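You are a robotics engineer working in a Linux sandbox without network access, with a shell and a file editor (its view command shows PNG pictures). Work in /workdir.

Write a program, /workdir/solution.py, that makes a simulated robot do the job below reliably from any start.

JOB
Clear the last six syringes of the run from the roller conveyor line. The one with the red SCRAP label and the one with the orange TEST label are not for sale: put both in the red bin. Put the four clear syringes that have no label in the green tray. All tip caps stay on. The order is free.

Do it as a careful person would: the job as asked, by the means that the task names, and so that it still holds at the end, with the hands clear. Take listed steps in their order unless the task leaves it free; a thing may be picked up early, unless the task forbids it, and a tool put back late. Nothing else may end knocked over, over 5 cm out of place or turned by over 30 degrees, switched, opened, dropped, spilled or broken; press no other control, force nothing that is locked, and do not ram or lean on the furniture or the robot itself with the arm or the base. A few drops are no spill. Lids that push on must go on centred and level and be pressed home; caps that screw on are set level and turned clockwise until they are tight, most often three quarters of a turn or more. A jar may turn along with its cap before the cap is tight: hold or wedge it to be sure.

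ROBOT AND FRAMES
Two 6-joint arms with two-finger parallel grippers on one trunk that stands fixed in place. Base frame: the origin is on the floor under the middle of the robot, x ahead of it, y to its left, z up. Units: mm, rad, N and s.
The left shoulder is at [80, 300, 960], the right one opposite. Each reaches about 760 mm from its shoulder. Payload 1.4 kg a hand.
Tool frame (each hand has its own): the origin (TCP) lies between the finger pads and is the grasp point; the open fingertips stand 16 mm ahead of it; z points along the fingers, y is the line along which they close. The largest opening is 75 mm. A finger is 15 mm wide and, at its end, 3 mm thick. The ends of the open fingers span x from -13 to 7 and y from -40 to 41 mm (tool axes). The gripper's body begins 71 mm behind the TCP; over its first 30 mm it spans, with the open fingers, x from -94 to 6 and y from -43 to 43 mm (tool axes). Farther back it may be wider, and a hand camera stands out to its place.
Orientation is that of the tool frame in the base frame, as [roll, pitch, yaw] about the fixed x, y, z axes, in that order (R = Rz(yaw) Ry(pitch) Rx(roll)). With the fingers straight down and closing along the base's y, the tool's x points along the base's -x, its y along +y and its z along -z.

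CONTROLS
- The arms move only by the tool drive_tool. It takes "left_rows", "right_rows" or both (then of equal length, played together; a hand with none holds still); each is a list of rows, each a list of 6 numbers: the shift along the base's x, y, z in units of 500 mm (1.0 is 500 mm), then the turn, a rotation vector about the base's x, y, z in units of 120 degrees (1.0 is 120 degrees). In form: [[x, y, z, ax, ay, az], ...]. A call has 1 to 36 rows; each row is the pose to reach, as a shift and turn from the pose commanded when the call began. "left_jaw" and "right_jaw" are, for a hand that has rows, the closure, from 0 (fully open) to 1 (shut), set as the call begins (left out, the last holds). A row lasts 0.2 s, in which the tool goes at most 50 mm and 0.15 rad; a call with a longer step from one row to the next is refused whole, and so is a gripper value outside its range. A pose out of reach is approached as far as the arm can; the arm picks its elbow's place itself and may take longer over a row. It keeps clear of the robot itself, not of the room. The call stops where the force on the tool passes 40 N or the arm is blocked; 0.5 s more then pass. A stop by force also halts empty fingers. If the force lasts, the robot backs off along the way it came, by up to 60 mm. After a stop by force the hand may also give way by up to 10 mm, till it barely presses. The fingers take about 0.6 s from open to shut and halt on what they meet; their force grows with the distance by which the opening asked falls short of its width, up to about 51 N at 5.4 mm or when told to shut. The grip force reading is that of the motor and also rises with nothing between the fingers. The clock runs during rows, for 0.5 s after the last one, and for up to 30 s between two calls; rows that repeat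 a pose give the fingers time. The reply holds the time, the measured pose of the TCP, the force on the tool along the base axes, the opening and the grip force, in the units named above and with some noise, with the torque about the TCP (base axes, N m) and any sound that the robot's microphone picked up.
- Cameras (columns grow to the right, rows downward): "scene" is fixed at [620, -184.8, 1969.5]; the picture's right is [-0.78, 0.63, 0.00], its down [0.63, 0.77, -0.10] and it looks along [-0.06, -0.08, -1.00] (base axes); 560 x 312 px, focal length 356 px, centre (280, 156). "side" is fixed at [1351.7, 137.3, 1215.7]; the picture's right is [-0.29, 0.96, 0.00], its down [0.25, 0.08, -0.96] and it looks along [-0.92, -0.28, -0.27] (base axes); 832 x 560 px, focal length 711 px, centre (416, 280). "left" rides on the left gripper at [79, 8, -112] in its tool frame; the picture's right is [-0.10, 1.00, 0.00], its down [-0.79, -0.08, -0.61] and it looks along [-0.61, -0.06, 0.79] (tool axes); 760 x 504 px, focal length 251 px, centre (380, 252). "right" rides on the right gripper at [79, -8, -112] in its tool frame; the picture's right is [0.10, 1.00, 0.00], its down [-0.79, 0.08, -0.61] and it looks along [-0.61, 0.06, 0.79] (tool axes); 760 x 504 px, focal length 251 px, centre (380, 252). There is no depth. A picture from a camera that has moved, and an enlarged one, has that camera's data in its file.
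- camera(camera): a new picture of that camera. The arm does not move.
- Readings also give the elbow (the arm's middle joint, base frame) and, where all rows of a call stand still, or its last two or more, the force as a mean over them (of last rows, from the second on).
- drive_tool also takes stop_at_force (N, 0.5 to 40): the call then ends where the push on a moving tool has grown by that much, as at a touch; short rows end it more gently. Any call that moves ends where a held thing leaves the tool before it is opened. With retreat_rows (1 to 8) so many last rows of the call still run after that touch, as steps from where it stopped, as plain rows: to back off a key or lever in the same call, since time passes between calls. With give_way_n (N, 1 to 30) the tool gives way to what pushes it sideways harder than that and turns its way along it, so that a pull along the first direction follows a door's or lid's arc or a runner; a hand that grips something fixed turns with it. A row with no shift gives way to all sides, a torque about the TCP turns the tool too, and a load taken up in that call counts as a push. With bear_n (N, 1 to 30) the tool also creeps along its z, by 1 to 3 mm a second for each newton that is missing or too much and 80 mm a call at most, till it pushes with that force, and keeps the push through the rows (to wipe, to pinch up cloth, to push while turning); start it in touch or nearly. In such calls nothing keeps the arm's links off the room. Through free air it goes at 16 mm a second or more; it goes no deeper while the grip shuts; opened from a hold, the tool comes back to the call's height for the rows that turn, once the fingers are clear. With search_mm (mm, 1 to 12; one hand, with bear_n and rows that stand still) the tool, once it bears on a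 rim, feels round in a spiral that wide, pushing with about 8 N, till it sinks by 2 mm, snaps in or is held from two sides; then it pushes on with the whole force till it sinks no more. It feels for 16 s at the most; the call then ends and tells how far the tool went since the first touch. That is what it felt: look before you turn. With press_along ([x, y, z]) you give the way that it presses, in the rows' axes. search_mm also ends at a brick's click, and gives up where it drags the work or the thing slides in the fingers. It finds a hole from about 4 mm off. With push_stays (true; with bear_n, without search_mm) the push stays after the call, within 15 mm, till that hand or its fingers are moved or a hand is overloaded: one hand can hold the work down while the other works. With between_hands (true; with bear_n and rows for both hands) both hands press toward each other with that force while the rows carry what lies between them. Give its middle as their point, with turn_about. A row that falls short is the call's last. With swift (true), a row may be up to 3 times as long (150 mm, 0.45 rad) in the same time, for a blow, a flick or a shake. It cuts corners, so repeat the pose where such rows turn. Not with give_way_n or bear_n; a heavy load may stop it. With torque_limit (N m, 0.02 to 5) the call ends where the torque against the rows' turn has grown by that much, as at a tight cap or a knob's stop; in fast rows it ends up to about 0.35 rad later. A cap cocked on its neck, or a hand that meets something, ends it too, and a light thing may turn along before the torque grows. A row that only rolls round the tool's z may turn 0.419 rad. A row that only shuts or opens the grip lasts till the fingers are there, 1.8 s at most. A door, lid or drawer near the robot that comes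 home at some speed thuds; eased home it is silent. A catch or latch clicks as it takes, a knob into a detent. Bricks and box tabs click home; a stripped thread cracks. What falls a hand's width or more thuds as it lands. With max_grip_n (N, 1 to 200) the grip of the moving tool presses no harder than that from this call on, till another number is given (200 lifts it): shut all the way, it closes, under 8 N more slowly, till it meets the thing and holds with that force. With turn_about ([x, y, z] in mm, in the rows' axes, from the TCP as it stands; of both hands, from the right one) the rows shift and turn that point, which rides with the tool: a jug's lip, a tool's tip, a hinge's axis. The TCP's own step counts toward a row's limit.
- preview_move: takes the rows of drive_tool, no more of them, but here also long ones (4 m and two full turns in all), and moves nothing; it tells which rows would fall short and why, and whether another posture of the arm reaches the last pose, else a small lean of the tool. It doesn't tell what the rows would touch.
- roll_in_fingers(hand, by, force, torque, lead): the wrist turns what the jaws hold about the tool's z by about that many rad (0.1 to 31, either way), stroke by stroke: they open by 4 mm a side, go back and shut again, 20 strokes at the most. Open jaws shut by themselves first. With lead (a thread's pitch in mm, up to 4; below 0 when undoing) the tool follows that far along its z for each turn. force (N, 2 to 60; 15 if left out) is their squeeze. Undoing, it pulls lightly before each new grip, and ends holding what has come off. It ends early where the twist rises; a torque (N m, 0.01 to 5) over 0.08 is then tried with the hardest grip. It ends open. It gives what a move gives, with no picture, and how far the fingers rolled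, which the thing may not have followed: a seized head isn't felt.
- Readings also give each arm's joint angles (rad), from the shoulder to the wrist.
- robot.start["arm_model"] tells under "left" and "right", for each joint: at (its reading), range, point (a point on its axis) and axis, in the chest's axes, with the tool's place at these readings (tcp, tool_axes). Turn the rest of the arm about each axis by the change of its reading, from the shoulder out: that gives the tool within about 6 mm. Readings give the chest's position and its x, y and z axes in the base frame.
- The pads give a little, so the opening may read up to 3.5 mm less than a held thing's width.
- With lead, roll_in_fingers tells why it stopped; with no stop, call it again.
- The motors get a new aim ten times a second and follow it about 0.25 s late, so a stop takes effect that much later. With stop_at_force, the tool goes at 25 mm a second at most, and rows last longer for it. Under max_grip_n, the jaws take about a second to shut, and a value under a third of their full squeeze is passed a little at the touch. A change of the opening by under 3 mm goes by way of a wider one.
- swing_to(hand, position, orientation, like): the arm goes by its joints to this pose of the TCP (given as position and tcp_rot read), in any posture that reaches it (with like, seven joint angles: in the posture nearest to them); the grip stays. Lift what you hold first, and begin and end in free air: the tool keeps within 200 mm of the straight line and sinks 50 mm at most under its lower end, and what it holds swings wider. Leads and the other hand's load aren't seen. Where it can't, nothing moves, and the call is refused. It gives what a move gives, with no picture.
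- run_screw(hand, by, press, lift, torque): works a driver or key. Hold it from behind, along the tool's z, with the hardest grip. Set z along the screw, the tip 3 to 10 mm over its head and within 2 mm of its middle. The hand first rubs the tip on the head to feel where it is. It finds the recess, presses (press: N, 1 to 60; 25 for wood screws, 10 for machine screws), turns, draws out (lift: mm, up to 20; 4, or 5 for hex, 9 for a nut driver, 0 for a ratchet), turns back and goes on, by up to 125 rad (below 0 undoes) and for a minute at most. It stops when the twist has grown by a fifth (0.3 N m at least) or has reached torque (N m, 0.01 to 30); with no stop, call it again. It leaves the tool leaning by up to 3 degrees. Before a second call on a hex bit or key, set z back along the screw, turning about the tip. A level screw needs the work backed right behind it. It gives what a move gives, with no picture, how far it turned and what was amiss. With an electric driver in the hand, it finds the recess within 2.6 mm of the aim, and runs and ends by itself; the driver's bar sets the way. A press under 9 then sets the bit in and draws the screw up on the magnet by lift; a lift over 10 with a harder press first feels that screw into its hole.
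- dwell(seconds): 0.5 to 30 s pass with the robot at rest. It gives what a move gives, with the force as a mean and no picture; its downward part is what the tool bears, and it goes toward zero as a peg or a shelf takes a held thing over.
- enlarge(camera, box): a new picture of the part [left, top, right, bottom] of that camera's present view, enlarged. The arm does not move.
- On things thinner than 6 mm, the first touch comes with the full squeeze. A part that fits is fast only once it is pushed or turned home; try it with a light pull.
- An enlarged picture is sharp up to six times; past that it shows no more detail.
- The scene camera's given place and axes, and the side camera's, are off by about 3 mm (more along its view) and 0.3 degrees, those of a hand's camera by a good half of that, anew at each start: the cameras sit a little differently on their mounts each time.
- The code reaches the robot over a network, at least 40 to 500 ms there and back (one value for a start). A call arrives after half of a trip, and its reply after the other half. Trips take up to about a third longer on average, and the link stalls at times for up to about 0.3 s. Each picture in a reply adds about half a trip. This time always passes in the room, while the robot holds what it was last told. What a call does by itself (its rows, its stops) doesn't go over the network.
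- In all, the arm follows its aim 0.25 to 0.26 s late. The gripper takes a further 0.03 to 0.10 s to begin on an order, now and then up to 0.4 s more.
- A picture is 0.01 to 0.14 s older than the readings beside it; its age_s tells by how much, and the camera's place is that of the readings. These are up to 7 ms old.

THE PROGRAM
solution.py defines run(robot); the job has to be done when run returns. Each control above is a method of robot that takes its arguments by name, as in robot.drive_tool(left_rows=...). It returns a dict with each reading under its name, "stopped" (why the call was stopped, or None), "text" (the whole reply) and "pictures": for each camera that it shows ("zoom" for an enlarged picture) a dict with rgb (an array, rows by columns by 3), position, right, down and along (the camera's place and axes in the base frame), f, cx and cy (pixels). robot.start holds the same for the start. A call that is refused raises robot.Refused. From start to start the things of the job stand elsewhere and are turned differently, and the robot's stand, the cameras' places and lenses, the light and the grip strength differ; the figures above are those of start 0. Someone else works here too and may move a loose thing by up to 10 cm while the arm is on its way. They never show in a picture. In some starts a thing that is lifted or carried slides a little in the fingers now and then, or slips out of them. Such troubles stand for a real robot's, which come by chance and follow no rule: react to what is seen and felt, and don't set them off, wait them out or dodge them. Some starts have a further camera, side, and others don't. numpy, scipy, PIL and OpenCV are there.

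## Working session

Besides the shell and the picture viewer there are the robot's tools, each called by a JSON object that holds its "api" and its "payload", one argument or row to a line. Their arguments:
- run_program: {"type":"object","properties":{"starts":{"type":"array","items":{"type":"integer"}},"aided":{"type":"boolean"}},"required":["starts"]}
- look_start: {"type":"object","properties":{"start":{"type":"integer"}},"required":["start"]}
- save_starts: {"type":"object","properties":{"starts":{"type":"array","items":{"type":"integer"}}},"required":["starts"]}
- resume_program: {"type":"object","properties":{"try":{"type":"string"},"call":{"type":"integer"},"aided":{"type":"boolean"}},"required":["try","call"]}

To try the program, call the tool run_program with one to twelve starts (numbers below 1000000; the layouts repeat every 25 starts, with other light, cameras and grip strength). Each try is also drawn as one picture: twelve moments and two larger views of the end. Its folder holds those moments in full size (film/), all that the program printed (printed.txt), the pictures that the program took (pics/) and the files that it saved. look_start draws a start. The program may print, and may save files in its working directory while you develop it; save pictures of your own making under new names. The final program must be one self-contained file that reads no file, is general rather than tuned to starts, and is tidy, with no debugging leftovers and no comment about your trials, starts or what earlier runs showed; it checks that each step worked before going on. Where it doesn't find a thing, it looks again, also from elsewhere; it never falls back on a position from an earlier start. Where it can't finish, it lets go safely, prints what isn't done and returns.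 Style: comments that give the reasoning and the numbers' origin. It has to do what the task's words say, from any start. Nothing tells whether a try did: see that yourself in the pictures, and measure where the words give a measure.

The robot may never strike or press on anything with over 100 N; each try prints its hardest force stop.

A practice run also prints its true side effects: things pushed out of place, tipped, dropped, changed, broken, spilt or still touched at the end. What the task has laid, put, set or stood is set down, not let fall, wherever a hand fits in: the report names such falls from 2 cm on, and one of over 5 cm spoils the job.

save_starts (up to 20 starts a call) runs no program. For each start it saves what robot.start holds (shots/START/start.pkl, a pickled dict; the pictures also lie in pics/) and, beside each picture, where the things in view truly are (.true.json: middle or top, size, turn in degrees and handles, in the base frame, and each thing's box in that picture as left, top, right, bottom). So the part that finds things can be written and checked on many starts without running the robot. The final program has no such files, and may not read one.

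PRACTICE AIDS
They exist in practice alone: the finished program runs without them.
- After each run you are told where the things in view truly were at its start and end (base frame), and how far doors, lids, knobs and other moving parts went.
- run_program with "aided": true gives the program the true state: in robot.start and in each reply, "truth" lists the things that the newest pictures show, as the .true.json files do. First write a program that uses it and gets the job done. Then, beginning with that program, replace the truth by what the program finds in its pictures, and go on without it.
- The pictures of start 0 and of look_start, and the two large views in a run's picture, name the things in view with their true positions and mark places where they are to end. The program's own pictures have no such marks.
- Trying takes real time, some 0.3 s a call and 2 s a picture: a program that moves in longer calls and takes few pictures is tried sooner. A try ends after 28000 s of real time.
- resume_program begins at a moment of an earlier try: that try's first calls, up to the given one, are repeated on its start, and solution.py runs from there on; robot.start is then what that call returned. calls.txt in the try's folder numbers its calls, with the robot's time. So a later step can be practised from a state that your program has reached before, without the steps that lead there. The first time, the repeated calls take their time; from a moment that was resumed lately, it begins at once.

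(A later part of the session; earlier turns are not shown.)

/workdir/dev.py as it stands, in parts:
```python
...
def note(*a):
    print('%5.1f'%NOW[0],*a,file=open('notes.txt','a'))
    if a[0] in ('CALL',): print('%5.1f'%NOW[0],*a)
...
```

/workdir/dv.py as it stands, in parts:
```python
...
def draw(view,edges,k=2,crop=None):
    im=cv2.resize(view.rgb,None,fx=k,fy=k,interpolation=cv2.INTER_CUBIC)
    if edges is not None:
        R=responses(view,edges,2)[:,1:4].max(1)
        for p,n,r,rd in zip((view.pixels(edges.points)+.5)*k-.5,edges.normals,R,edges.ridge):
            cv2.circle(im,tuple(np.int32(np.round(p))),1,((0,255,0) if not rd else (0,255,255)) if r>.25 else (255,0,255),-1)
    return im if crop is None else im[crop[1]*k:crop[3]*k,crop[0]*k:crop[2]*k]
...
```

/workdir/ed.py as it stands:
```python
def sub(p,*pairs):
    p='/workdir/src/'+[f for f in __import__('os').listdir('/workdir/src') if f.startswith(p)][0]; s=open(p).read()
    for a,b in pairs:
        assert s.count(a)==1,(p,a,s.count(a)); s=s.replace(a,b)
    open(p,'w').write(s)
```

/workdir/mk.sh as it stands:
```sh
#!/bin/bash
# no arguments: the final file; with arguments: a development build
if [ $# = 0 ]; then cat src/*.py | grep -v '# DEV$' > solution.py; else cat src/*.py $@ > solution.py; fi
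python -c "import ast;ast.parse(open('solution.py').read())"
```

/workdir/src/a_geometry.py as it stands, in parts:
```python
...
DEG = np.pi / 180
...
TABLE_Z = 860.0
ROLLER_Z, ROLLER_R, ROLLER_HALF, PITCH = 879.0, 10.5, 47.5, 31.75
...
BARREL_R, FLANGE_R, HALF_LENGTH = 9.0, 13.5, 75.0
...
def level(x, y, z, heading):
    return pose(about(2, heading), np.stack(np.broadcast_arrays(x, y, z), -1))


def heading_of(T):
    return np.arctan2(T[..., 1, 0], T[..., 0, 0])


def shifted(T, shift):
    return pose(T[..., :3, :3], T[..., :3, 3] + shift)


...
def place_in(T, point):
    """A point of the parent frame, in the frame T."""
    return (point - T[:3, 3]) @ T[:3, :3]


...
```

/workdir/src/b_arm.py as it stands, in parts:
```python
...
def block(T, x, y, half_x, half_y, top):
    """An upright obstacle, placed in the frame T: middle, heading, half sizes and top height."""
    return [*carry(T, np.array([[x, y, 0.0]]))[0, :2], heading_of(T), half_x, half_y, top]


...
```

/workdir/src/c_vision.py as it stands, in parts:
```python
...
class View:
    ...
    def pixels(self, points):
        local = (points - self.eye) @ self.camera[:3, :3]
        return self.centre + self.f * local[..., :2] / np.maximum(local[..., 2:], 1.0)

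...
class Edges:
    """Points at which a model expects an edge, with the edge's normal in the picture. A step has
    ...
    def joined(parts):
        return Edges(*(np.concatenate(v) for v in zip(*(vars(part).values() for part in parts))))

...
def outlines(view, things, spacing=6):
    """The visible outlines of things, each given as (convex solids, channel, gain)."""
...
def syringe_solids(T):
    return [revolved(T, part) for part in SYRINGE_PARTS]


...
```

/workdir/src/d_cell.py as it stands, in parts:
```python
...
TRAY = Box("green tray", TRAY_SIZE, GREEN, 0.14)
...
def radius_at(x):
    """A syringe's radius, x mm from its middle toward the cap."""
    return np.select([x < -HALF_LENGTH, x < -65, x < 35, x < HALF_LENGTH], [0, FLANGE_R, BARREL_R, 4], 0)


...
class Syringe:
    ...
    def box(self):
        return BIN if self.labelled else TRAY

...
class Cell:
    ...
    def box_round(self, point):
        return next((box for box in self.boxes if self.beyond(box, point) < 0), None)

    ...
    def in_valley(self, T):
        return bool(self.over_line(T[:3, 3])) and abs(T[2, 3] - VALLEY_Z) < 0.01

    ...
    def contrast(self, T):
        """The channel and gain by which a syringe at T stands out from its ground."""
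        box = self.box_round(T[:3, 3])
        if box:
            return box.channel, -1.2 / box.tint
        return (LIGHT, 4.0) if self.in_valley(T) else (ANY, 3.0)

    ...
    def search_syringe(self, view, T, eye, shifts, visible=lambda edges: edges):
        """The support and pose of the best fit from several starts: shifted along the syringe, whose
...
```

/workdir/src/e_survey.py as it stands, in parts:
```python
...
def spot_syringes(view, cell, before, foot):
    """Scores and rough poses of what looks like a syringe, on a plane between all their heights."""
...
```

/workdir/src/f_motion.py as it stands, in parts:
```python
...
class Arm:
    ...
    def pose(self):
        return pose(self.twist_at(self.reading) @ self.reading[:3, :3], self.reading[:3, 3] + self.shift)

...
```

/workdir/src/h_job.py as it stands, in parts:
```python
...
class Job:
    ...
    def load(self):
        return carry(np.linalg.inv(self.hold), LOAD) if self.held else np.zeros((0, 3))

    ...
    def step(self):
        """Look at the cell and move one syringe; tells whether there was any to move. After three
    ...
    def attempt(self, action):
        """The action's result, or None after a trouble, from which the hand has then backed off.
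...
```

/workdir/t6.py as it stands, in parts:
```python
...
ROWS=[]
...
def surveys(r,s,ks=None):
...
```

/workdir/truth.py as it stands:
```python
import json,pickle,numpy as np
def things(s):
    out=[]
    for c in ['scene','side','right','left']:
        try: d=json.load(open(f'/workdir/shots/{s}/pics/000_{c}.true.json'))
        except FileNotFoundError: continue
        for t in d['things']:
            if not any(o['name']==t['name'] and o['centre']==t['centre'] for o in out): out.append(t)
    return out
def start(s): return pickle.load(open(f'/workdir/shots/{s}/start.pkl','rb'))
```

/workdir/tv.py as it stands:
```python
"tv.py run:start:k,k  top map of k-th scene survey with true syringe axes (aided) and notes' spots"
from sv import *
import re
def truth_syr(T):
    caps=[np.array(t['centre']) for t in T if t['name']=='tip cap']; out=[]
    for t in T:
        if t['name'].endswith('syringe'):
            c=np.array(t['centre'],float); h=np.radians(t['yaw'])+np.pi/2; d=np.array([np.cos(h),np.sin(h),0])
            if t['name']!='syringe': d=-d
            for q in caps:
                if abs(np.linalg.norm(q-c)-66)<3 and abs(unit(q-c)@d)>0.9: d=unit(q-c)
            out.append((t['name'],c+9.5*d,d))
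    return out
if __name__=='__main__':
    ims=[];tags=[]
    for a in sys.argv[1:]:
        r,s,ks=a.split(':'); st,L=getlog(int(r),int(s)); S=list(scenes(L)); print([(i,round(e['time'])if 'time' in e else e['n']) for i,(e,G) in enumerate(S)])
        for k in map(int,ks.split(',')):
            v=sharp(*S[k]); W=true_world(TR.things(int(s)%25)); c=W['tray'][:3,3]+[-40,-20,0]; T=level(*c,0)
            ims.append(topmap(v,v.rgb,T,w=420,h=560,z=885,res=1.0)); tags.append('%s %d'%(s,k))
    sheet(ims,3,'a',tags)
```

```bash
cd /workdir; python - <<'E'
from ed import sub
sub('f',('''        as a lag long before the force reading tells; short steps keep it to a few newtons."""''',
'''        as a lag long before the force reading tells; short steps keep it to a few newtons. A step
        nearly doubles where the shoulder sticks, so the last is the shortest."""'''),
('''        for height in np.linspace(top, 0, int(abs(top) / 13) + 2)[1:]:
            # A joint that breaks loose may already have taken the tool through this step.
            if height < top - 6 and self.pose[2, 3] < T[2, 3] + height + 3:
                continue
            # One that merely sticks comes along at the second attempt.
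''','''        for height in [*np.linspace(top, min(top, 6), int(abs(top - 6) / 13) + 2)[1:], 0]:
            if height < top - 6 and self.pose[2, 3] < T[2, 3] + height + 3:
                continue
            # A joint that merely sticks comes along at the second attempt.
'''))
E
cat > t_state.py <<'E'
from dv import *
np.set_printoptions(linewidth=200,suppress=True)
for a in sys.argv[1:]:
    r,s,t=a.split(':'); D=pickle.load(open('runs/%03d_start%s/log.pkl'%(int(r),s),'rb')); tt=0
    for e in D['log']:
        tt=e.get('time',tt)
        if 'state' in e and tt>=float(t):
            S=e['state']; T=S['boxes']['green tray']; print(a,tt)
            for P,l in S['syr']:
                L=np.linalg.inv(T)@P
                if abs(L[:2,3]).max()<100: print('  ',L[:3,3].round(1),np.degrees([heading_of(L),np.arcsin(L[2,0])]).round(1))
            break
E
grep -e survey -e spot -e release -e opened runs/023_start329/notes.txt | awk '$1>170 && $1<235' | cut -c1-90;  python t_state.py 23:329:205 23:348:250; cat t6.py | head -30
```

```text
171.1 release 14 [ 594.2 -393.4   11.6] [-12. -31.  -6.] 44.0
176.7 opened 24.9
183.5 spot [ 625. -327.  878.] 159 0.79 0.85 L0.00
183.5 spot [ 611. -359.  874.] 158 0.77 0.84 L0.00
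183.5 spot [ 599. -391.  874.] 158 0.77 0.83 L0.00
183.5 spot [ 264. -562.  893.] 91 0.73 0.95 L0.00
183.5 spot [ 200. -558.  892.] 91 0.73 0.99 L0.49
183.5 spot [ 704. -144.  874.] 180 0.51 0.72 L0.93
183.5 survey 6 [(613.0, -349.0, 157), (702.0, -159.0, 2)]
204.7 release 60 [ 631.4 -303.3   28.5] [-22. -31. -30.] 52.0
212.4 release 60 [ 631.4 -303.3   28.5] [-22. -31. -30.] 52.0
215.3 release 60 [ 631.4 -303.3   28.5] [-22. -31. -30.] 54.0
219.0 opened 25.1
225.0 spot [ 636. -297.  873.] 157 0.80 0.51 L0.00
225.0 spot [ 599. -390.  878.] 159 0.78 0.82 L0.00
225.0 spot [ 624. -327.  874.] 158 0.78 0.83 L0.00
225.0 spot [ 611. -359.  874.] 158 0.77 0.82 L0.00
225.0 spot [ 200. -558.  892.] 91 0.72 0.98 L0.49
225.0 spot [ 704. -144.  874.] 180 0.51 0.71 L0.93
225.0 survey 5 [(613.0, -349.0, 157), (702.0, -159.0, 2)]
232.5 spot [ 632. -293.  874.] 156 0.85 0.62 L0.00
232.5 spot [ 625. -327.  878.] 159 0.78 0.87 L0.00
232.5 spot [ 599. -390.  878.] 159 0.78 0.82 L0.00
232.5 spot [ 611. -359.  874.] 158 0.78 0.82 L0.00
232.5 spot [ 201. -558.  892.] 91 0.72 0.98 L0.47
232.5 spot [ 704. -144.  874.] -180 0.51 0.73 L0.93
232.5 survey 6 [(613.0, -349.0, 157), (702.0, -159.0, 2)]
23:329:205 212.4
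   [ -2.5 -24.1  13.2] [ 1.1 -2.9]
   [-2.5 10.6 13.2] [ 0.3 -2.9]
   [-3.4 44.5 13.2] [ 0.3 -2.9]
23:348:250 254.7
   [-0.1 12.2 13.2] [ 1.3 -2.9]
   [ -3.  -52.3  13.2] [177.9  -2.9]
   [-1.5 52.7 13.2] [-2.3 -2.9]
"offline surveys against truth (aided runs) or counts; t6.py run:start[:k,k] ; pictures with -p"
from tv import *
import dv
ROWS=[]
dv.note=lambda *a:ROWS.append(a[1:]) if a[0]=='spot' else None
def surveys(r,s,ks=None):
    st,L=getlog(r,s); R=Reach(st); before=None; line=None
    for k,(e,G) in enumerate(scenes(L)):
        if ks and k and k not in ks: continue
        d=[x for x in L[:e['n']] if x['name']=='drive_tool'][-1]
        v=sharp(e,G); v.hidden=covered(v,R.solids(rd(d))); c=Cell(line); c.boxes={b:find_box(v,b) for b in (TRAY,BIN)}
        if any(T is None for T in c.boxes.values()): print(r,s,k,'box missing'); continue
        if line is None: line=c.line=find_line(v,(c.boxes[TRAY][:3,3]+FOOT)/2)
        ROWS.clear(); held=14<d['right_width']<19.5
        for y in find_syringes(v,c,None if held else before,FOOT):
            if not any(map(y.coincides,c.syringes)): c.syringes.append(y)
        if not held: yield k,v,c,e,before
        if before is None: v.hidden|=covered(v,[box_solid(T_, box) for box, T_ in c.boxes.items()]+[solid for s_ in c.syringes for solid in syringe_solids(s_.pose)]); before=v
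if __name__=='__main__':
    ims=[];tags=[]
    for a in [a for a in sys.argv[1:] if a[0]!='-']:
        r,s,*ks=a.split(':'); ks=ks and list(map(int,ks[0].split(','))); t=time.time(); cnt=[]
        for k,v,c,e,before in surveys(int(r),int(s),ks):
            if ks and k not in ks: continue
            out=[]; tr=[np.array(t['centre']) for t in e.get('truth') or [] if t['name'].endswith('syringe')]
            for y in c.syringes:
                p=carry(y.pose,np.array([[-9.5,0,0]]))[0]; kind='V' if c.in_valley(y.pose) else 'D' if c.is_done(y) else 'o'
                if tr:
                    d=min((q-p for q in tr),key=np.linalg.norm); d=np.r_[d@y.pose[:3,0],d@y.pose[:3,1],d[2]]
                    out.append(kind+('' if kind!='o' and np.abs(d).max()<6 else str(d.round().astype(int))))
```

```bash
cd /workdir; cat > t_miss.py <<'E'
from t6 import *
ims=[]
for k,v,c,e,before in surveys(23,329,[4]):
    if k==0: continue
    print(k,ROWS)
    P=v.pixels(c.boxes[TRAY][:3,3]).astype(int); crop=(P[0]-85,P[1]-80,P[0]+85,P[1]+80)
    ed=[]
    for score,rough in spot_syringes(v,c,before,FOOT):
        if c.box_round(rough[:3,3]) is TRAY:
            sup,T=c.search_syringe(v,rough,v.eye,[0,-16,16,-32,32]); ed.append(outlines(v,[(syringe_solids(T),*c.contrast(T))],3))
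    ims+=[draw(v,None,4,crop),draw(v,Edges.joined(ed),4,crop)]
cv2.imwrite('view/a.png',np.hstack(ims)[...,::-1])
E
python t_miss.py; cat runs/0{19,21,23}_*/notes.txt | grep ' spot ' | python -c "
import sys,re,numpy as np
a=np.array([[float(x) for x in re.findall(r'-?\d+\.?\d*',l.split('spot')[1])] for l in sys.stdin]); box=a[:,2]<884
print(len(a),box.sum()); print(a[(a[:,5]<0.66)&(a[:,4]>0.4)][:40].tolist())"
```

```text
4 [(array([ 625., -327.,  878.]), 159, '0.79 0.82 L0.00'), (array([ 611., -359.,  874.]), 158, '0.77 0.83 L0.00'), (array([ 599., -391.,  874.]), 158, '0.77 0.82 L0.00'), (array([ 264., -562.,  893.]), 91, '0.73 0.96 L0.00'), (array([ 201., -558.,  892.]), 91, '0.73 0.99 L0.49'), (array([ 704., -144.,  874.]), 180, '0.51 0.65 L0.96')]
1311 690
[[630.0, -106.0, 873.0, -77.0, 0.52, 0.62, 0.56], [726.0, -446.0, 872.0, 44.0, 0.41, 0.65, 0.0], [651.0, -130.0, 873.0, -88.0, 0.45, 0.64, 0.63], [636.0, -297.0, 873.0, 157.0, 0.8, 0.51, 0.0], [632.0, -293.0, 874.0, 156.0, 0.85, 0.62, 0.0], [637.0, -296.0, 873.0, 156.0, 0.85, 0.56, 0.0], [632.0, -293.0, 874.0, 156.0, 0.85, 0.62, 0.0], [632.0, -293.0, 874.0, 156.0, 0.85, 0.6, 0.0], [632.0, -293.0, 874.0, 156.0, 0.85, 0.63, 0.0]]
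```

View /workdir/view/a.png

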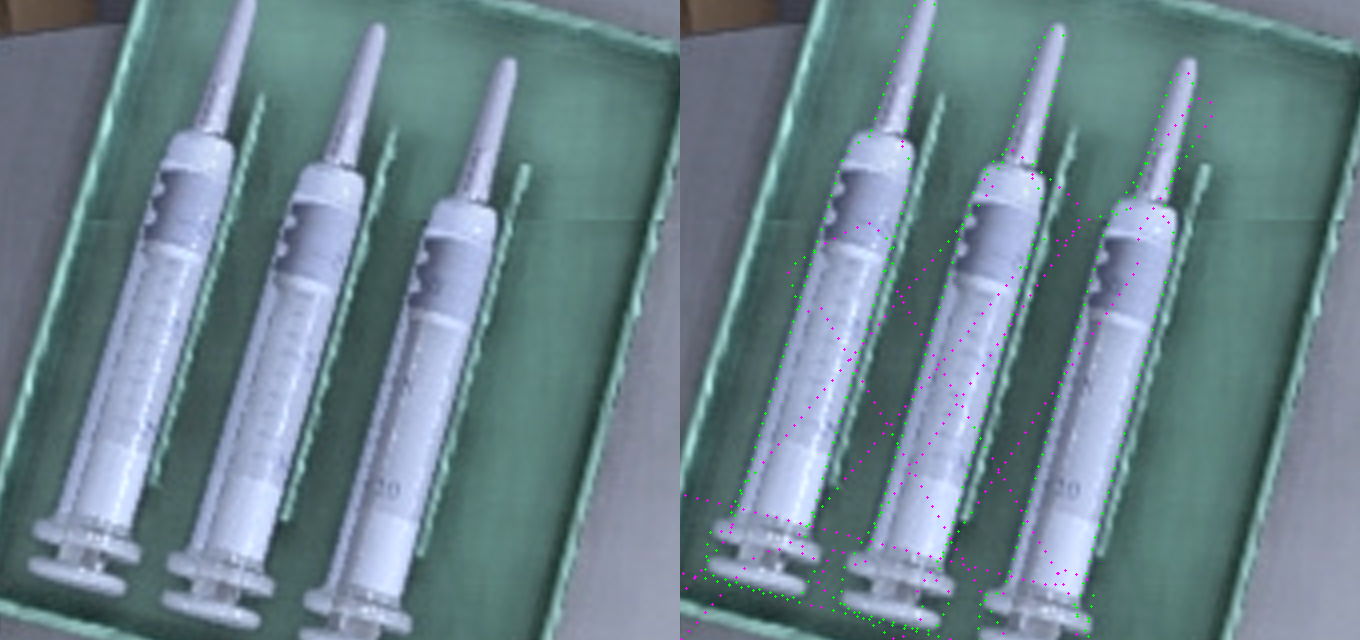

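```bash
cd /workdir; sed -i 's/329,\[4\]/329,[5]/; s/if c.box_round(rough\[:3,3\]) is TRAY:/if c.box_round(rough[:3,3]) is TRAY and score>.25:/; s/crop=.*/crop=(P[0]-95,P[1]-95,P[0]+105,P[1]+95)/; s/,4,crop/,3,crop/g' t_miss.py; python t_miss.py | cut -c1-300
```

```text
5 [(array([ 636., -297.,  873.]), 157, '0.80 0.53 L0.00'), (array([ 625., -327.,  878.]), 159, '0.78 0.81 L0.00'), (array([ 600., -390.,  878.]), 159, '0.78 0.79 L0.00'), (array([ 612., -359.,  874.]), 158, '0.77 0.81 L0.00'), (array([ 201., -558.,  892.]), 91, '0.73 0.98 L0.48'), (array([ 704., -14
```

View /workdir/view/a.png

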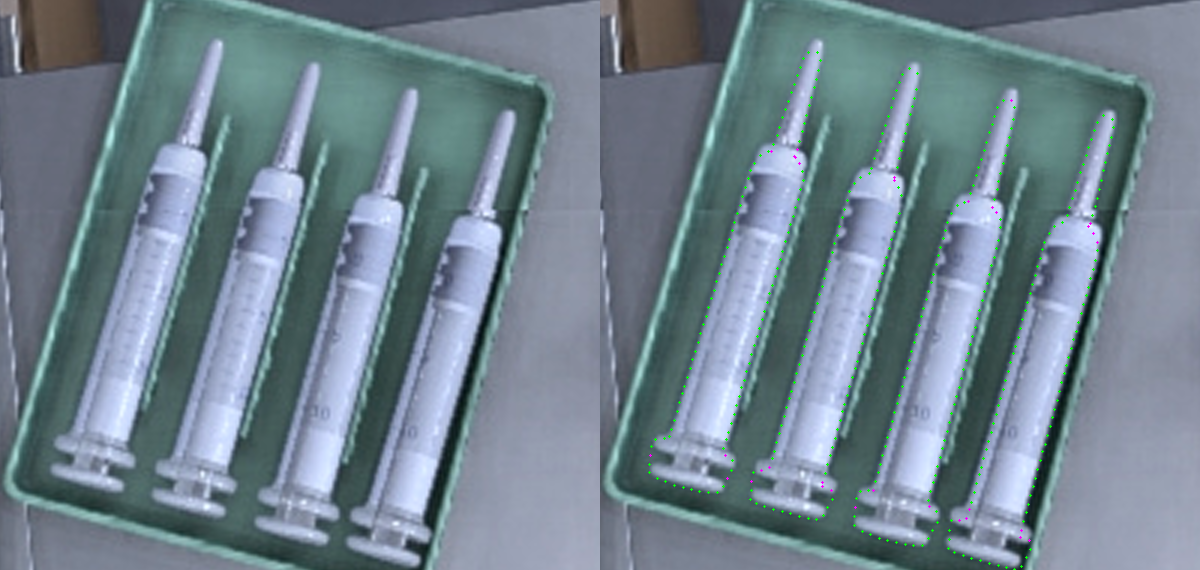

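```bash
cd /workdir; python - <<'E'
import glob,re,numpy as np
for d in sorted(glob.glob('runs/01[789]_*')+glob.glob('runs/02[013]_*')):
    try: L=open(d+'/notes.txt').read().splitlines()
    except: continue
    sp=[];out=[]
    for l in L:
        if ' spot ' in l: sp.append([float(x) for x in re.findall(r'-?\d+\.?\d*',l.split('spot')[1])])
        elif ' survey ' in l:
            n=[float(x) for x in re.findall(r'-?\d+\.?\d*',l.split('survey')[1])]; B=np.reshape(n[1:],(-1,3))
            for s in sp:
                inb=any(abs((s[0]-b[0])*np.cos(np.radians(b[2]))+(s[1]-b[1])*np.sin(np.radians(b[2])))<90 and abs(-(s[0]-b[0])*np.sin(np.radians(b[2]))+(s[1]-b[1])*np.cos(np.radians(b[2])))<68 for b in B)
                if inb and (s[5]<=0.62 or s[4]*s[5]<0.3): out.append('%.2f/%.2f/L%.1f(n%d)'%(s[4],s[5],s[6],n[0]))
            sp=[]
    if out: print(d[5:],' '.join(out[:7]))
E
```

```text
018_start1 0.63/0.59/L0.5(n6) 0.65/0.58/L0.5(n6) 0.55/0.58/L0.5(n6) 0.56/0.52/L0.4(n6) 0.55/0.55/L0.5(n6) 0.56/0.54/L0.5(n6) 0.54/0.58/L1.0(n6)
018_start2 0.51/0.58/L0.7(n5) 0.51/0.58/L0.7(n5) 0.36/0.75/L0.6(n6) 0.32/0.55/L0.1(n6)
018_start23 0.27/0.78/L1.0(n6) 0.48/0.54/L0.8(n6) 0.57/0.51/L1.0(n6) 0.32/0.33/L0.0(n6) 0.38/0.60/L0.0(n6) 0.29/0.57/L0.0(n6) 0.69/0.57/L0.0(n6)
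018_start25 0.52/0.51/L0.1(n5) 0.52/0.50/L0.1(n5) 0.53/0.33/L0.5(n5) 0.40/0.60/L0.0(n5) 0.43/0.33/L0.7(n6) 0.35/0.83/L0.0(n6) 0.31/0.58/L0.0(n6)
018_start9 0.44/0.67/L0.7(n6)
019_start72 0.52/0.62/L0.6(n6)
020_start13 0.29/0.71/L1.0(n5) 0.34/0.62/L1.0(n5) 0.28/0.66/L1.0(n6) 0.39/0.70/L0.4(n5) 0.37/0.78/L0.3(n5) 0.28/0.62/L0.8(n6) 0.29/0.23/L1.0(n5)
021_start214 0.45/0.64/L0.6(n6) 0.45/0.66/L0.8(n6) 0.45/0.66/L0.8(n6) 0.45/0.66/L0.8(n6) 0.45/0.66/L0.8(n6) 0.40/0.66/L0.8(n6)
023_start313 0.30/0.78/L0.6(n6) 0.30/0.78/L0.6(n6)
023_start329 0.80/0.51/L0.0(n5) 0.85/0.62/L0.0(n6) 0.85/0.56/L0.0(n5) 0.85/0.62/L0.0(n6) 0.85/0.60/L0.0(n5)
```

```bash
cd /workdir; python - <<'E'
from ed import sub
sub('e',('''            if score * support > 0.25 and (support > 0.6 or cell.in_valley(T)):
''','''            if cell.box_round(T[:3, 3]):
                # The ground is plain there, but a wall's shadow may swallow one side of the outline.
                is_sure = score * support > 0.2 and support > 0.45
            else:
                is_sure = score * support > 0.25 and (support > 0.6 or cell.in_valley(T))
            if is_sure:
'''))
sub('d',('''        z, slope = self.pose[2, 3], self.pose[2, 0]
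        return [block(self.pose, x, 0, half, radius_at(x), z + slope * x + abs(slope) * half + radius_at(x))
                for x, half in ((-70, 5), (-39, 26), (12, 26), (56, 19))]
''','''        """The round flange as a wide and a tall block, the barrel as two in a row, and the cap."""
        z, slope = self.pose[2, 3], self.pose[2, 0]
        parts = ((-70, 5, FLANGE_R, 6), (-70, 5, BARREL_R, FLANGE_R),
                 (-39, 26, BARREL_R, BARREL_R), (12, 26, BARREL_R, BARREL_R), (56, 19, 4, 4))
        return [block(self.pose, x, 0, half, wide, z + slope * x + abs(slope) * half + tall)
                for x, half, wide, tall in parts]
'''))
E
python - <<'E'
import pickle,numpy as np
for s in (5,20):
    L=pickle.load(open('/workdir/runs/020_start%d/log.pkl'%s,'rb'))['log']
    T=[e['truth'] for e in L if e.get('truth') and e['name']=='camera' and e['kw']['camera']=='scene'][-1]
    print(s,[(t['name'],t['centre'],t.get('yaw')) for t in T if t['name'].endswith('syringe') and -470<t['centre'][1]<-420 or t['name'] in('syringe tray',) or t['name']=='tip cap' and -470<t['centre'][1]<-420])
E
grep -e CALL -e TROUBLE -e '---' -e survey runs/020_start5/notes.txt | cut -c1-90 | head -24 | tail -14; ls runs/020_start5/film
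```

```text
5 [('syringe', [616.0, -432.0, 878.0], 159.0), ('syringe tray', [608.0, -348.0, 870.0], -97.0)]
20 [('syringe', [601.0, -438.0, 882.0], -48.0), ('syringe tray', [625.0, -341.0, 870.0], 178.0)]
 38.6 --- [ 455. -557.  890.] True 18.0
 59.0 CALL drop [ 455. -550.  941.]
 62.9 TROUBLE dev drop
 76.5 survey 6 [(608.0, -349.0, 173), (635.0, -175.0, 0)]
 76.5 --- [ 455. -558.  890.] True 18.0
126.0 survey 6 [(608.0, -349.0, 173), (635.0, -175.0, 0)]
126.0 --- [ 392. -561.  890.] False 18.0
164.4 survey 6 [(608.0, -349.0, 173), (635.0, -175.0, 0)]
164.4 --- [ 328. -558.  890.] False 18.0
202.0 survey 6 [(608.0, -349.0, 173), (635.0, -175.0, 0)]
202.0 --- [ 265. -558.  890.] False 18.0
242.4 survey 6 [(608.0, -349.0, 173), (635.0, -175.0, 0)]
242.4 --- [ 201. -555.  890.] True 18.0
290.2 survey 6 [(608.0, -349.0, 173), (635.0, -175.0, 0)]
00_0s.png
01_25s.png
02_39s.png
03_68s.png
04_86s.png
05_110s.png
06_126s.png
07_160s.png
08_185s.png
09_228s.png
10_256s.png
11_291s.png
```

```bash
cd /workdir; cat > x_move.py <<'E'

# ---- development only: make the belief wrong, as if a thing had been moved
_pick=Job.pick; RND=np.random.default_rng(); MOVES=[0]
def pick(s,syr,pinch):
    if MOVES[0]<4 and RND.random()<0.25:
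        MOVES[0]+=1; k=RND.choice([-3,-1,1,3]); syr.pose=shifted(syr.pose,s.cell.line[:3,1]*k*PITCH); note('CALL moved syringe',k)
    _pick(s,syr,pinch)
    if MOVES[0]<4 and RND.random()<0.6:
        MOVES[0]+=1; box=s.held.box; T=s.cell.boxes[box]; a=RND.uniform(0,6.28); d=RND.choice([20,34,50,70,100]); h=RND.normal(0,8)*DEG
        N=level(T[0,3]+d*np.cos(a),T[1,3]+d*np.sin(a),TABLE_Z,heading_of(T)+h); M=N@np.linalg.inv(T)
        for y in s.cell.syringes:
            if s.cell.box_round(y.pose[:3,3]) is box: y.pose=M@y.pose
        s.cell.boxes[box]=N; note('CALL moved',box.name,place_in(T,N[:3,3]).round(),round(h/DEG))
Job.pick=pick
E
./mk.sh dev.py x_move.py
```

```text
(no output)
```

{"api": "run_program", "payload": {
  "starts": [2,9,20,24,18,11],
  "aided": true
}}

```text
start 2: the program ran to its end; ended at 396 s after 245 calls; force stops 0; side effects: none; picture: runs/024_start2/film.png
truly, at the start (base frame, mm): syringe middle [471.0, -568.0, 890.0], turned 0.0 degrees; syringe tray middle [585.0, -330.0, 870.0], turned 90.0 degrees; syringe middle [344.0, -567.0, 890.0], turned 0.0 degrees; syringe middle [281.0, -566.0, 890.0], turned 0.0 degrees; syringe middle [217.0, -567.0, 890.0], turned 0.0 degrees; test syringe middle [408.0, -563.0, 890.0], turned 180.0 degrees; reject bin middle [570.0, -168.0, 897.0], turned 79.0 degrees; scrap syringe middle [154.0, -563.0, 890.0], turned 180.0 degrees; syringe plunger middle [154.0, -584.0, 890.0], slid to -0.0 (shut 0.0, open 66.0); tip cap middle [153.0, -497.0, 890.0], turned 180.0 degrees; syringe plunger middle [217.0, -588.0, 890.0], slid to 0.0 (shut 0.0, open 66.0); tip cap middle [217.0, -501.0, 891.0], turned 0.0 degrees; syringe plunger middle [281.0, -587.0, 890.0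], slid to 0.0 (shut 0.0, open 66.0); tip cap middle [281.0, -500.0, 891.0], turned 0.0 degrees; roller chain middle [296.0, -560.0, 879.0], slid to -0.0 (shut -4.0, open 36.0); syringe plunger middle [344.0, -588.0, 890.0], slid to -0.0 (shut 0.0, open 66.0)
truly, at the end (base frame, mm): syringe middle [591.0, -313.0, 875.0], turned 91.0 degrees; syringe tray middle [585.0, -329.0, 870.0], turned 90.0 degrees; syringe middle [591.0, -347.0, 875.0], turned 88.0 degrees; syringe middle [592.0, -378.0, 875.0], turned 86.0 degrees; syringe middle [590.0, -280.0, 875.0], turned 92.0 degrees; test syringe middle [587.0, -141.0, 875.0], turned -97.0 degrees; reject bin middle [570.0, -168.0, 897.0], turned 79.0 degrees; scrap syringe middle [579.0, -189.0, 875.0], turned -101.0 degrees; tip cap middle [522.0, -129.0, 872.0], turned -97.0 degrees; tip cap middle [515.0, -177.0, 872.0], turned -101.0 degrees; tip cap middle [524.0, -280.0, 872.0], turned 92.0 degrees; tip cap middle [525.0, -313.0, 872.0], turned 91.0 degrees; syringe plunger middle [608.0, -145.0, 876.0], slid to -0.0 (shut 0.0, open 66.0); syringe plunger middle [600.0, -193.0, 876.0], slid to -0.0 (shut 0.0, open 66.0); tip cap middle [525.0, -347.0, 872.0], turned 88.0 degrees; sponge middle [680.0, -20.0, 876.0]
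truly, parts that move: syringe plunger slides from 0 (shut) to 66 (open) mm: -0 at the start, -0 to -0 on the way, -0 at the end; roller chain slides from -4 (shut) to 36 (open) mm: -0 at the start, -0 to -0 on the way, -0 at the end; speed dial turns from 0 (shut) to 100 (open) degrees: 50 at the start, 50 to 50 on the way, 50 at the end; conveyor emergency stop slides from 0 (shut) to 8 (open) mm: 0 at the start, 0 to 0 on the way, 0 at the end
Backing off, since the red bin does not look as expected.
Backing off, since the fingers cannot get at a syringe.
Done: 4 of 4 syringes seen in the green tray.
Done: 2 of 2 syringes seen in the red bin.

start 9: the program ran to its end; ended at 329 s after 246 calls; force stops 0; side effects: none; picture: runs/024_start9/film.png
truly, at the start (base frame, mm): syringe middle [521.0, -618.0, 890.0], turned 0.0 degrees; syringe tray middle [619.0, -377.0, 870.0], turned -109.0 degrees; syringe middle [394.0, -617.0, 890.0], turned 0.0 degrees; syringe middle [331.0, -616.0, 890.0], turned 0.0 degrees; syringe middle [267.0, -617.0, 890.0], turned 0.0 degrees; test syringe middle [458.0, -613.0, 890.0], turned 180.0 degrees; reject bin middle [599.0, -142.0, 897.0], turned -176.0 degrees; scrap syringe middle [204.0, -613.0, 890.0], turned 180.0 degrees; tip cap middle [203.0, -547.0, 890.0], turned 180.0 degrees; syringe plunger middle [204.0, -634.0, 890.0], slid to -0.0 (shut 0.0, open 66.0); tip cap middle [267.0, -551.0, 891.0], turned 0.0 degrees; syringe plunger middle [267.0, -638.0, 890.0], slid to 0.0 (shut 0.0, open 66.0); tip cap middle [331.0, -550.0, 891.0], turned 0.0 degrees; syringe plunger middle [331.0, -637.0, 890.0], slid to 0.0 (shut 0.0, open 66.0); roller chain middle [346.0, -610.0, 879.0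], slid to -0.0 (shut -4.0, open 36.0); tip cap middle [394.0, -551.0, 891.0], turned 0.0 degrees
truly, at the end (base frame, mm): syringe middle [634.0, -358.0, 875.0], turned 73.0 degrees; syringe tray middle [619.0, -377.0, 870.0], turned -109.0 degrees; syringe middle [624.0, -397.0, 875.0], turned 67.0 degrees; syringe middle [601.0, -427.0, 875.0], turned 69.0 degrees; syringe middle [649.0, -334.0, 875.0], turned 72.0 degrees; test syringe middle [636.0, -127.0, 875.0], turned 5.0 degrees; reject bin middle [599.0, -142.0, 897.0], turned -176.0 degrees; scrap syringe middle [616.0, -155.0, 875.0], turned -176.0 degrees; tip cap middle [609.0, -89.0, 872.0], turned -176.0 degrees; syringe plunger middle [619.0, -176.0, 876.0], slid to 0.0 (shut 0.0, open 66.0); syringe plunger middle [635.0, -106.0, 876.0], slid to -0.0 (shut 0.0, open 66.0); tip cap middle [572.0, -338.0, 872.0], turned 73.0 degrees; tip cap middle [587.0, -313.0, 872.0], turned 72.0 degrees
truly, parts that move: syringe plunger slides from 0 (shut) to 66 (open) mm: -0 at the start, -0 to -0 on the way, -0 at the end; roller chain slides from -4 (shut) to 36 (open) mm: -0 at the start, -0 to -0 on the way, -0 at the end; conveyor emergency stop slides from 0 (shut) to 8 (open) mm: 0 at the start, 0 to 0 on the way, 0 at the end; speed dial turns from 0 (shut) to 100 (open) degrees: 50 at the start, 50 to 50 on the way, 50 at the end; kitchen scale tare button slides from 0 (shut) to 2 (open) mm: -0 at the start, -0 to -0 on the way, -0 at the end
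Backing off, since the green tray does not look as expected.
Backing off, since the red bin does not look as expected.
Done: 4 of 4 syringes seen in the green tray.
Done: 2 of 2 syringes seen in the red bin.

start 20: the program ran to its end; ended at 1354 s after 901 calls; force stops 0; side effects: none; picture: runs/024_start20/film.png
truly, at the start (base frame, mm): syringe middle [521.0, -568.0, 890.0], turned 0.0 degrees; syringe tray middle [625.0, -343.0, 870.0], turned 179.0 degrees; syringe middle [394.0, -567.0, 890.0], turned 0.0 degrees; syringe middle [331.0, -566.0, 890.0], turned 0.0 degrees; syringe middle [267.0, -567.0, 890.0], turned 0.0 degrees; test syringe middle [458.0, -563.0, 890.0], turned 180.0 degrees; reject bin middle [635.0, -175.0, 897.0], turned 90.0 degrees; scrap syringe middle [204.0, -563.0, 890.0], turned 180.0 degrees; tip cap middle [203.0, -497.0, 890.0], turned 180.0 degrees; syringe plunger middle [204.0, -584.0, 890.0], slid to -0.0 (shut 0.0, open 66.0); tip cap middle [267.0, -501.0, 891.0], turned 0.0 degrees; syringe plunger middle [267.0, -588.0, 890.0], slid to 0.0 (shut 0.0, open 66.0); tip cap middle [331.0, -500.0, 891.0], turned 0.0 degrees; syringe plunger middle [331.0, -587.0, 890.0], slid to 0.0 (shut 0.0, open 66.0); roller chain middle [346.0, -560.0, 879.0], slid to -0.0 (shut -4.0, open 36.0); tip cap middle [394.0, -501.0, 891.0], turned 0.0 degrees
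truly, at the end (base frame, mm): syringe middle [676.0, -336.0, 875.0], turned -177.0 degrees; syringe tray middle [625.0, -343.0, 870.0], turned 179.0 degrees; syringe middle [489.0, -572.0, 890.0], turned 0.0 degrees; syringe middle [577.0, -331.0, 875.0], turned 160.0 degrees; syringe middle [605.0, -350.0, 875.0], turned 3.0 degrees; test syringe middle [643.0, -170.0, 875.0], turned -87.0 degrees; reject bin middle [630.0, -177.0, 897.0], turned 89.0 degrees; scrap syringe middle [643.0, -209.0, 875.0], turned -92.0 degrees; tip cap middle [577.0, -168.0, 872.0], turned -87.0 degrees; tip cap middle [577.0, -207.0, 872.0], turned -92.0 degrees; syringe plunger middle [577.0, -310.0, 876.0], slid to 0.0 (shut 0.0, open 66.0); tip cap middle [606.0, -284.0, 872.0], turned 3.0 degrees
truly, parts that move: syringe plunger slides from 0 (shut) to 66 (open) mm: -0 at the start, -0 to -0 on the way, 0 at the end; roller chain slides from -4 (shut) to 36 (open) mm: -0 at the start, -0.1 to -0 on the way, -0.1 at the end; conveyor emergency stop slides from 0 (shut) to 8 (open) mm: 0 at the start, 0 to 0 on the way, 0 at the end; speed dial turns from 0 (shut) to 100 (open) degrees: 50 at the start, 50 to 50 on the way, 50 at the end
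Backing off, since the green tray does not look as expected.
Backing off, since the green tray does not look as expected.
Backing off, since the green tray does not look as expected.
Backing off, since the green tray does not look as expected.
Backing off, since the green tray does not look as expected.
Backing off, since the green tray does not look as expected.
Backing off, since the syringe is not between the fingers.
Backing off, since the fingers cannot get at a syringe.
Backing off, since the green tray does not look as expected.
Backing off, since the green tray does not look as expected.
Backing off, since the green tray does not look as expected.
Backing off, since the green tray does not look as expected.
Backing off, since the green tray does not look as expected.
Backing off, since the green tray does not look as expected.
NOT DONE: 3 of 4 syringes seen in the green tray.
Done: 2 of 2 syringes seen in the red bin.

start 24: the program ran to its end; ended at 395 s after 253 calls; force stops 0; side effects: none; picture: runs/024_start24/film.png
truly, at the start (base frame, mm): syringe middle [521.0, -568.0, 890.0], turned 0.0 degrees; syringe tray middle [626.0, -359.0, 870.0], turned -93.0 degrees; syringe middle [394.0, -567.0, 890.0], turned 0.0 degrees; syringe middle [331.0, -566.0, 890.0], turned 0.0 degrees; syringe middle [267.0, -567.0, 890.0], turned 0.0 degrees; test syringe middle [458.0, -563.0, 890.0], turned 180.0 degrees; reject bin middle [621.0, -175.0, 897.0], turned -88.0 degrees; scrap syringe middle [204.0, -563.0, 890.0], turned 180.0 degrees; syringe plunger middle [204.0, -584.0, 890.0], slid to -0.0 (shut 0.0, open 66.0); tip cap middle [203.0, -497.0, 890.0], turned 180.0 degrees; tip cap middle [267.0, -501.0, 891.0],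 turned 0.0 degrees; syringe plunger middle [267.0, -588.0, 890.0], slid to 0.0 (shut 0.0, open 66.0); tip cap middle [331.0, -500.0, 891.0], turned 0.0 degrees; syringe plunger middle [331.0, -587.0, 890.0], slid to 0.0 (shut 0.0, open 66.0); roller chain middle [346.0, -560.0, 879.0], slid to -0.0 (shut -4.0, open 36.0); tip cap middle [394.0, -501.0, 891.0], turned 0.0 degrees
truly, at the end (base frame, mm): syringe middle [634.0, -374.0, 875.0], turned 89.0 degrees; syringe tray middle [626.0, -359.0, 870.0], turned -93.0 degrees; syringe middle [636.0, -346.0, 875.0], turned 84.0 degrees; syringe middle [638.0, -309.0, 875.0], turned 82.0 degrees; syringe middle [631.0, -407.0, 875.0], turned 88.0 degrees; test syringe middle [632.0, -171.0, 875.0], turned -86.0 degrees; reject bin middle [621.0, -175.0, 897.0], turned -88.0 degrees; scrap syringe middle [634.0, -204.0, 875.0], turned -90.0 degrees; tip cap middle [566.0, -172.0, 872.0], turned -86.0 degrees; tip cap middle [568.0, -205.0, 872.0], turned -90.0 degrees; tip cap middle [572.0, -306.0, 872.0], turned 82.0 degrees; tip cap middle [570.0, -342.0, 872.0], turned 84.0 degrees
truly, parts that move: syringe plunger slides from 0 (shut) to 66 (open) mm: -0 at the start, -0 to -0 on the way, 0 at the end; roller chain slides from -4 (shut) to 36 (open) mm: -0 at the start, -0 to -0 on the way, -0 at the end; conveyor emergency stop slides from 0 (shut) to 8 (open) mm: 0 at the start, 0 to 0 on the way, 0 at the end; speed dial turns from 0 (shut) to 100 (open) degrees: 50 at the start, 50 to 50 on the way, 50 at the end
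Backing off, since the syringe is not between the fingers.
Backing off, since the green tray does not look as expected.
Backing off, since the green tray does not look as expected.
Done: 4 of 4 syringes seen in the green tray.
Done: 2 of 2 syringes seen in the red bin.

start 18: the program ran to its end; ended at 333 s after 231 calls; force stops 1, the hardest at 40 N; side effects: none; picture: runs/024_start18/film.png
truly, at the start (base frame, mm): syringe middle [521.0, -568.0, 890.0], turned 0.0 degrees; syringe tray middle [616.0, -362.0, 872.0], turned 80.0 degrees; syringe middle [394.0, -567.0, 890.0], turned 0.0 degrees; syringe middle [331.0, -566.0, 890.0], turned 0.0 degrees; syringe middle [267.0, -567.0, 890.0], turned 0.0 degrees; test syringe middle [458.0, -563.0, 890.0], turned 180.0 degrees; reject bin middle [635.0, -175.0, 897.0], turned 90.0 degrees; scrap syringe middle [204.0, -563.0, 890.0], turned 180.0 degrees; syringe plunger middle [204.0, -584.0, 890.0], slid to -0.0 (shut 0.0, open 66.0); tip cap middle [203.0, -497.0, 890.0], turned 180.0 degrees; syringe plunger middle [267.0, -588.0, 890.0], slid to 0.0 (shut 0.0, open 66.0); tip cap middle [267.0, -501.0, 891.0], turned 0.0 degrees; syringe plunger middle [331.0, -587.0, 890.0], slid to 0.0 (shut 0.0, open 66.0); tip cap middle [331.0, -500.0, 891.0], turned 0.0 degrees; roller chain middle [346.0, -560.0, 879.0], slid to -0.0 (shut -4.0, open 36.0); syringe plunger middle [394.0, -588.0, 890.0], slid to -0.0 (shut 0.0, open 66.0)
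truly, at the end (base frame, mm): syringe middle [629.0, -336.0, 876.0], turned 81.0 degrees; syringe tray middle [617.0, -358.0, 872.0], turned 81.0 degrees; syringe middle [623.0, -370.0, 877.0], turned 80.0 degrees; syringe middle [613.0, -403.0, 877.0], turned 79.0 degrees; syringe middle [646.0, -312.0, 882.0], turned 89.0 degrees; test syringe middle [647.0, -152.0, 875.0], turned -88.0 degrees; reject bin middle [635.0, -175.0, 897.0], turned 90.0 degrees; scrap syringe middle [643.0, -185.0, 875.0], turned -103.0 degrees; tip cap middle [578.0, -171.0, 872.0], turned -103.0 degrees; tip cap middle [581.0, -152.0, 872.0], turned -88.0 degrees; tip cap middle [564.0, -325.0, 873.0], turned 81.0 degrees; tip cap middle [582.0, -301.0, 870.0], turned 89.0 degrees; tip cap middle [558.0, -360.0, 874.0], turned 80.0 degrees
truly, parts that move: syringe plunger slides from 0 (shut) to 66 (open) mm: -0 at the start, -0 to -0 on the way, -0 at the end; roller chain slides from -4 (shut) to 36 (open) mm: -0 at the start, -0 to -0 on the way, -0 at the end; speed dial turns from 0 (shut) to 100 (open) degrees: 50 at the start, 50 to 50 on the way, 50 at the end; conveyor emergency stop slides from 0 (shut) to 8 (open) mm: 0 at the start, 0 to 0 on the way, 0 at the end
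Backing off, since the green tray does not look as expected.
Backing off, since the syringe is not between the fingers.
136.6 CALL 97 stopped in row 1 (right hand): the force on the tool passed its limit at 40 N (the readings are from after the stop); the commanded pose is now the measured one e
Done: 4 of 4 syringes seen in the green tray.
Done: 2 of 2 syringes seen in the red bin.

start 11: the program ran to its end; ended at 367 s after 259 calls; force stops 0; side effects: none; picture: runs/024_start11/film.png
truly, at the start (base frame, mm): syringe middle [471.0, -618.0, 890.0], turned 0.0 degrees; syringe tray middle [576.0, -397.0, 870.0], turned -81.0 degrees; syringe middle [344.0, -617.0, 890.0], turned 0.0 degrees; syringe middle [281.0, -616.0, 890.0], turned 0.0 degrees; syringe middle [217.0, -617.0, 890.0], turned 0.0 degrees; test syringe middle [408.0, -613.0, 890.0], turned 180.0 degrees; reject bin middle [533.0, -199.0, 897.0], turned 5.0 degrees; scrap syringe middle [154.0, -613.0, 890.0], turned 180.0 degrees; tip cap middle [153.0, -547.0, 890.0], turned 180.0 degrees; tip cap middle [217.0, -551.0, 891.0], turned 0.0 degrees; syringe plunger middle [154.0, -634.0, 890.0], slid to -0.0 (shut 0.0, open 66.0); syringe plunger middle [217.0, -638.0, 890.0], slid to 0.0 (shut 0.0, open 66.0); tip cap middle [281.0, -550.0, 891.0], turned 0.0 degrees; syringe plunger middle [281.0, -637.0, 890.0], slid to 0.0 (shut 0.0, open 66.0); roller chain middle [296.0, -610.0, 879.0], slid to -0.0 (shut -4.0, open 36.0); tip cap middle [344.0, -551.0, 891.0], turned 0.0 degrees
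truly, at the end (base frame, mm): syringe middle [587.0, -410.0, 875.0], turned 101.0 degrees; syringe tray middle [576.0, -397.0, 870.0], turned -81.0 degrees; syringe middle [581.0, -377.0, 875.0], turned 98.0 degrees; syringe middle [576.0, -349.0, 875.0], turned 92.0 degrees; syringe middle [594.0, -444.0, 875.0], turned 101.0 degrees; test syringe middle [564.0, -211.0, 875.0], turned -173.0 degrees; reject bin middle [533.0, -199.0, 897.0], turned 5.0 degrees; scrap syringe middle [529.0, -185.0, 875.0], turned 4.0 degrees; syringe plunger middle [526.0, -164.0, 876.0], slid to 0.0 (shut 0.0, open 66.0); tip cap middle [558.0, -145.0, 872.0], turned -173.0 degrees; tip cap middle [536.0, -251.0, 872.0], turned 4.0 degrees; syringe plunger middle [566.0, -232.0, 876.0], slid to 0.0 (shut 0.0, open 66.0); tip cap middle [511.0, -359.0, 872.0], turned 91.0 degrees; tip cap middle [516.0, -389.0, 872.0], turned 98.0 degrees
truly, parts that move: syringe plunger slides from 0 (shut) to 66 (open) mm: -0 at the start, -0 to -0 on the way, 0 at the end; roller chain slides from -4 (shut) to 36 (open) mm: -0 at the start, -0 to -0 on the way, -0 at the end; conveyor emergency stop slides from 0 (shut) to 8 (open) mm: 0 at the start, 0 to 0 on the way, 0 at the end; speed dial turns from 0 (shut) to 100 (open) degrees: 50 at the start, 50 to 50 on the way, 50 at the end; line main switch turns from 0 (shut) to 90 (open) degrees: 90 at the start, 90 to 90 on the way, 90 at the end
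Backing off, since the green tray does not look as expected.
Backing off, since the green tray does not look as expected.
Backing off, since the syringe is not between the fingers.
Backing off, since the red bin does not look as expected.
Done: 4 of 4 syringes seen in the green tray.
Done: 2 of 2 syringes seen in the red bin.
```

```bash
cd /workdir; ./mk.sh; f(){ grep -v -e fit_from -e ' spot ' -e ' down ' -e 'find_' -e ' load ' runs/024_start$1/notes.txt | awk -v a=$2 -v b=$3 '$1>=a && $1<=b' | cut -c1-95 | sed 's/  */ /g'; }; grep -e CALL -e TROUBLE runs/024_start20/notes.txt | cut -c1-60 | head -8; echo; T=$(grep -m1 TROUBLE runs/024_start20/notes.txt | awk '{print int($1)}'); f 20 $((T-22)) $((T+45))
```

```text
 30.0 CALL moved red bin [-28.  20.   0.] 3
 82.5 CALL moved green tray [-48.  51.   0.] 1
147.5 TROUBLE the green tray does not look as expected
175.1 TROUBLE the green tray does not look as expected
202.4 TROUBLE the green tray does not look as expected
268.8 TROUBLE the green tray does not look as expected
295.8 TROUBLE the green tray does not look as expected
323.2 TROUBLE the green tray does not look as expected

126.5 fit 32 sight* 0.91 0.64 [-0.3 -0.7 0.2] [-0. 0. 0.]
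126.5 fit 33 sight_syringe* 0.85 0.71 [-0.1 0.2 0. ] [0. 0. 0.]
130.2 pressed [ 0.4 -1.8 0.8]
132.7 shut 17.0 [-0.5 -2.5 0.3]
134.5 release 18 [ 574.7 -346.6 13.6] [ 92. -24. 24.] 51.0
145.0 fit 35 sight* 0.67 0.00 [-46.5 0.4 0.8] [-0.4 1.6 1.2]
147.5 fit 36 sight* 0.65 0.23 [-15.5 -15.2 -3.5] [-8.6 -0.2 -0.6]
147.5 TROUBLE the green tray does not look as expected
149.2 release 4 [ 486.7 -563. 18.8] [-57. -24. -18.] 73.0
158.3 fit - search_syringe* 0.83 0.59
158.3 fit - search_syringe* 0.37 0.26
158.3 fit - search_syringe* 0.82 0.63
158.3 fit - search_syringe* 0.56 0.02
158.3 fit - search_syringe* 0.76 0.22
158.3 fit - search_syringe* 0.34 0.03
158.3 fit - search_syringe* 0.33 0.13
158.3 fit - search_syringe* 0.54 0.16
158.3 fit - search_syringe* 0.41 0.03
158.3 fit - search_syringe* 0.33 0.06
158.3 fit - search_syringe* 0.82 0.28
158.3 fit - search_syringe* 0.29 0.25
158.3 fit - search_syringe* 0.65 0.58
158.3 fit - search_syringe* 0.35 0.02
158.3 fit - search_syringe* 0.75 0.09
158.3 fit - search_syringe* 0.36 0.26
158.3 fit - search_syringe* 0.19 0.10
158.3 fit - search_syringe* 0.23 0.08
158.3 fit - search_syringe* 0.24 0.08
158.3 fit - search_syringe* 0.26 0.06
158.3 survey 5 [(624.0, -348.0, 88), (634.0, -180.0, 0)]
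158.3 release 18 [ 574.7 -346.6 13.6] [ 92. -24. 24.] 51.0
172.5 fit 37 sight* 0.68 0.00 [-46.7 0.3 1. ] [-0.3 1.5 1.3]
175.1 fit 38 sight* 0.68 0.00 [-42.6 0.4 4.1] [0.5 2.7 0.9]
175.1 TROUBLE the green tray does not look as expected
176.8 release 4 [ 486.7 -563. 18.8] [-57. -24. -18.] 73.0
185.7 fit - search_syringe* 0.89 0.62
185.7 fit - search_syringe* 0.36 0.23
185.7 fit - search_syringe* 0.85 0.66
185.7 fit - search_syringe* 0.57 0.02
185.7 fit - search_syringe* 0.78 0.11
185.7 fit - search_syringe* 0.34 0.23
185.7 fit - search_syringe* 0.37 0.19
185.7 fit - search_syringe* 0.58 0.17
185.7 fit - search_syringe* 0.49 0.01
185.7 fit - search_syringe* 0.33 0.04
185.7 fit - search_syringe* 0.82 0.28
185.7 fit - search_syringe* 0.29 0.25
185.7 fit - search_syringe* 0.65 0.58
185.7 fit - search_syringe* 0.35 0.02
185.7 fit - search_syringe* 0.75 0.09
185.7 fit - search_syringe* 0.35 0.26
185.7 fit - search_syringe* 0.20 0.10
185.7 fit - search_syringe* 0.24 0.08
185.7 fit - search_syringe* 0.27 0.10
185.7 fit - search_syringe* 0.26 0.06
185.7 survey 5 [(624.0, -348.0, 88), (634.0, -180.0, 0)]
185.7 release 18 [ 574.7 -346.6 13.6] [ 92. -24. 24.] 51.0
```

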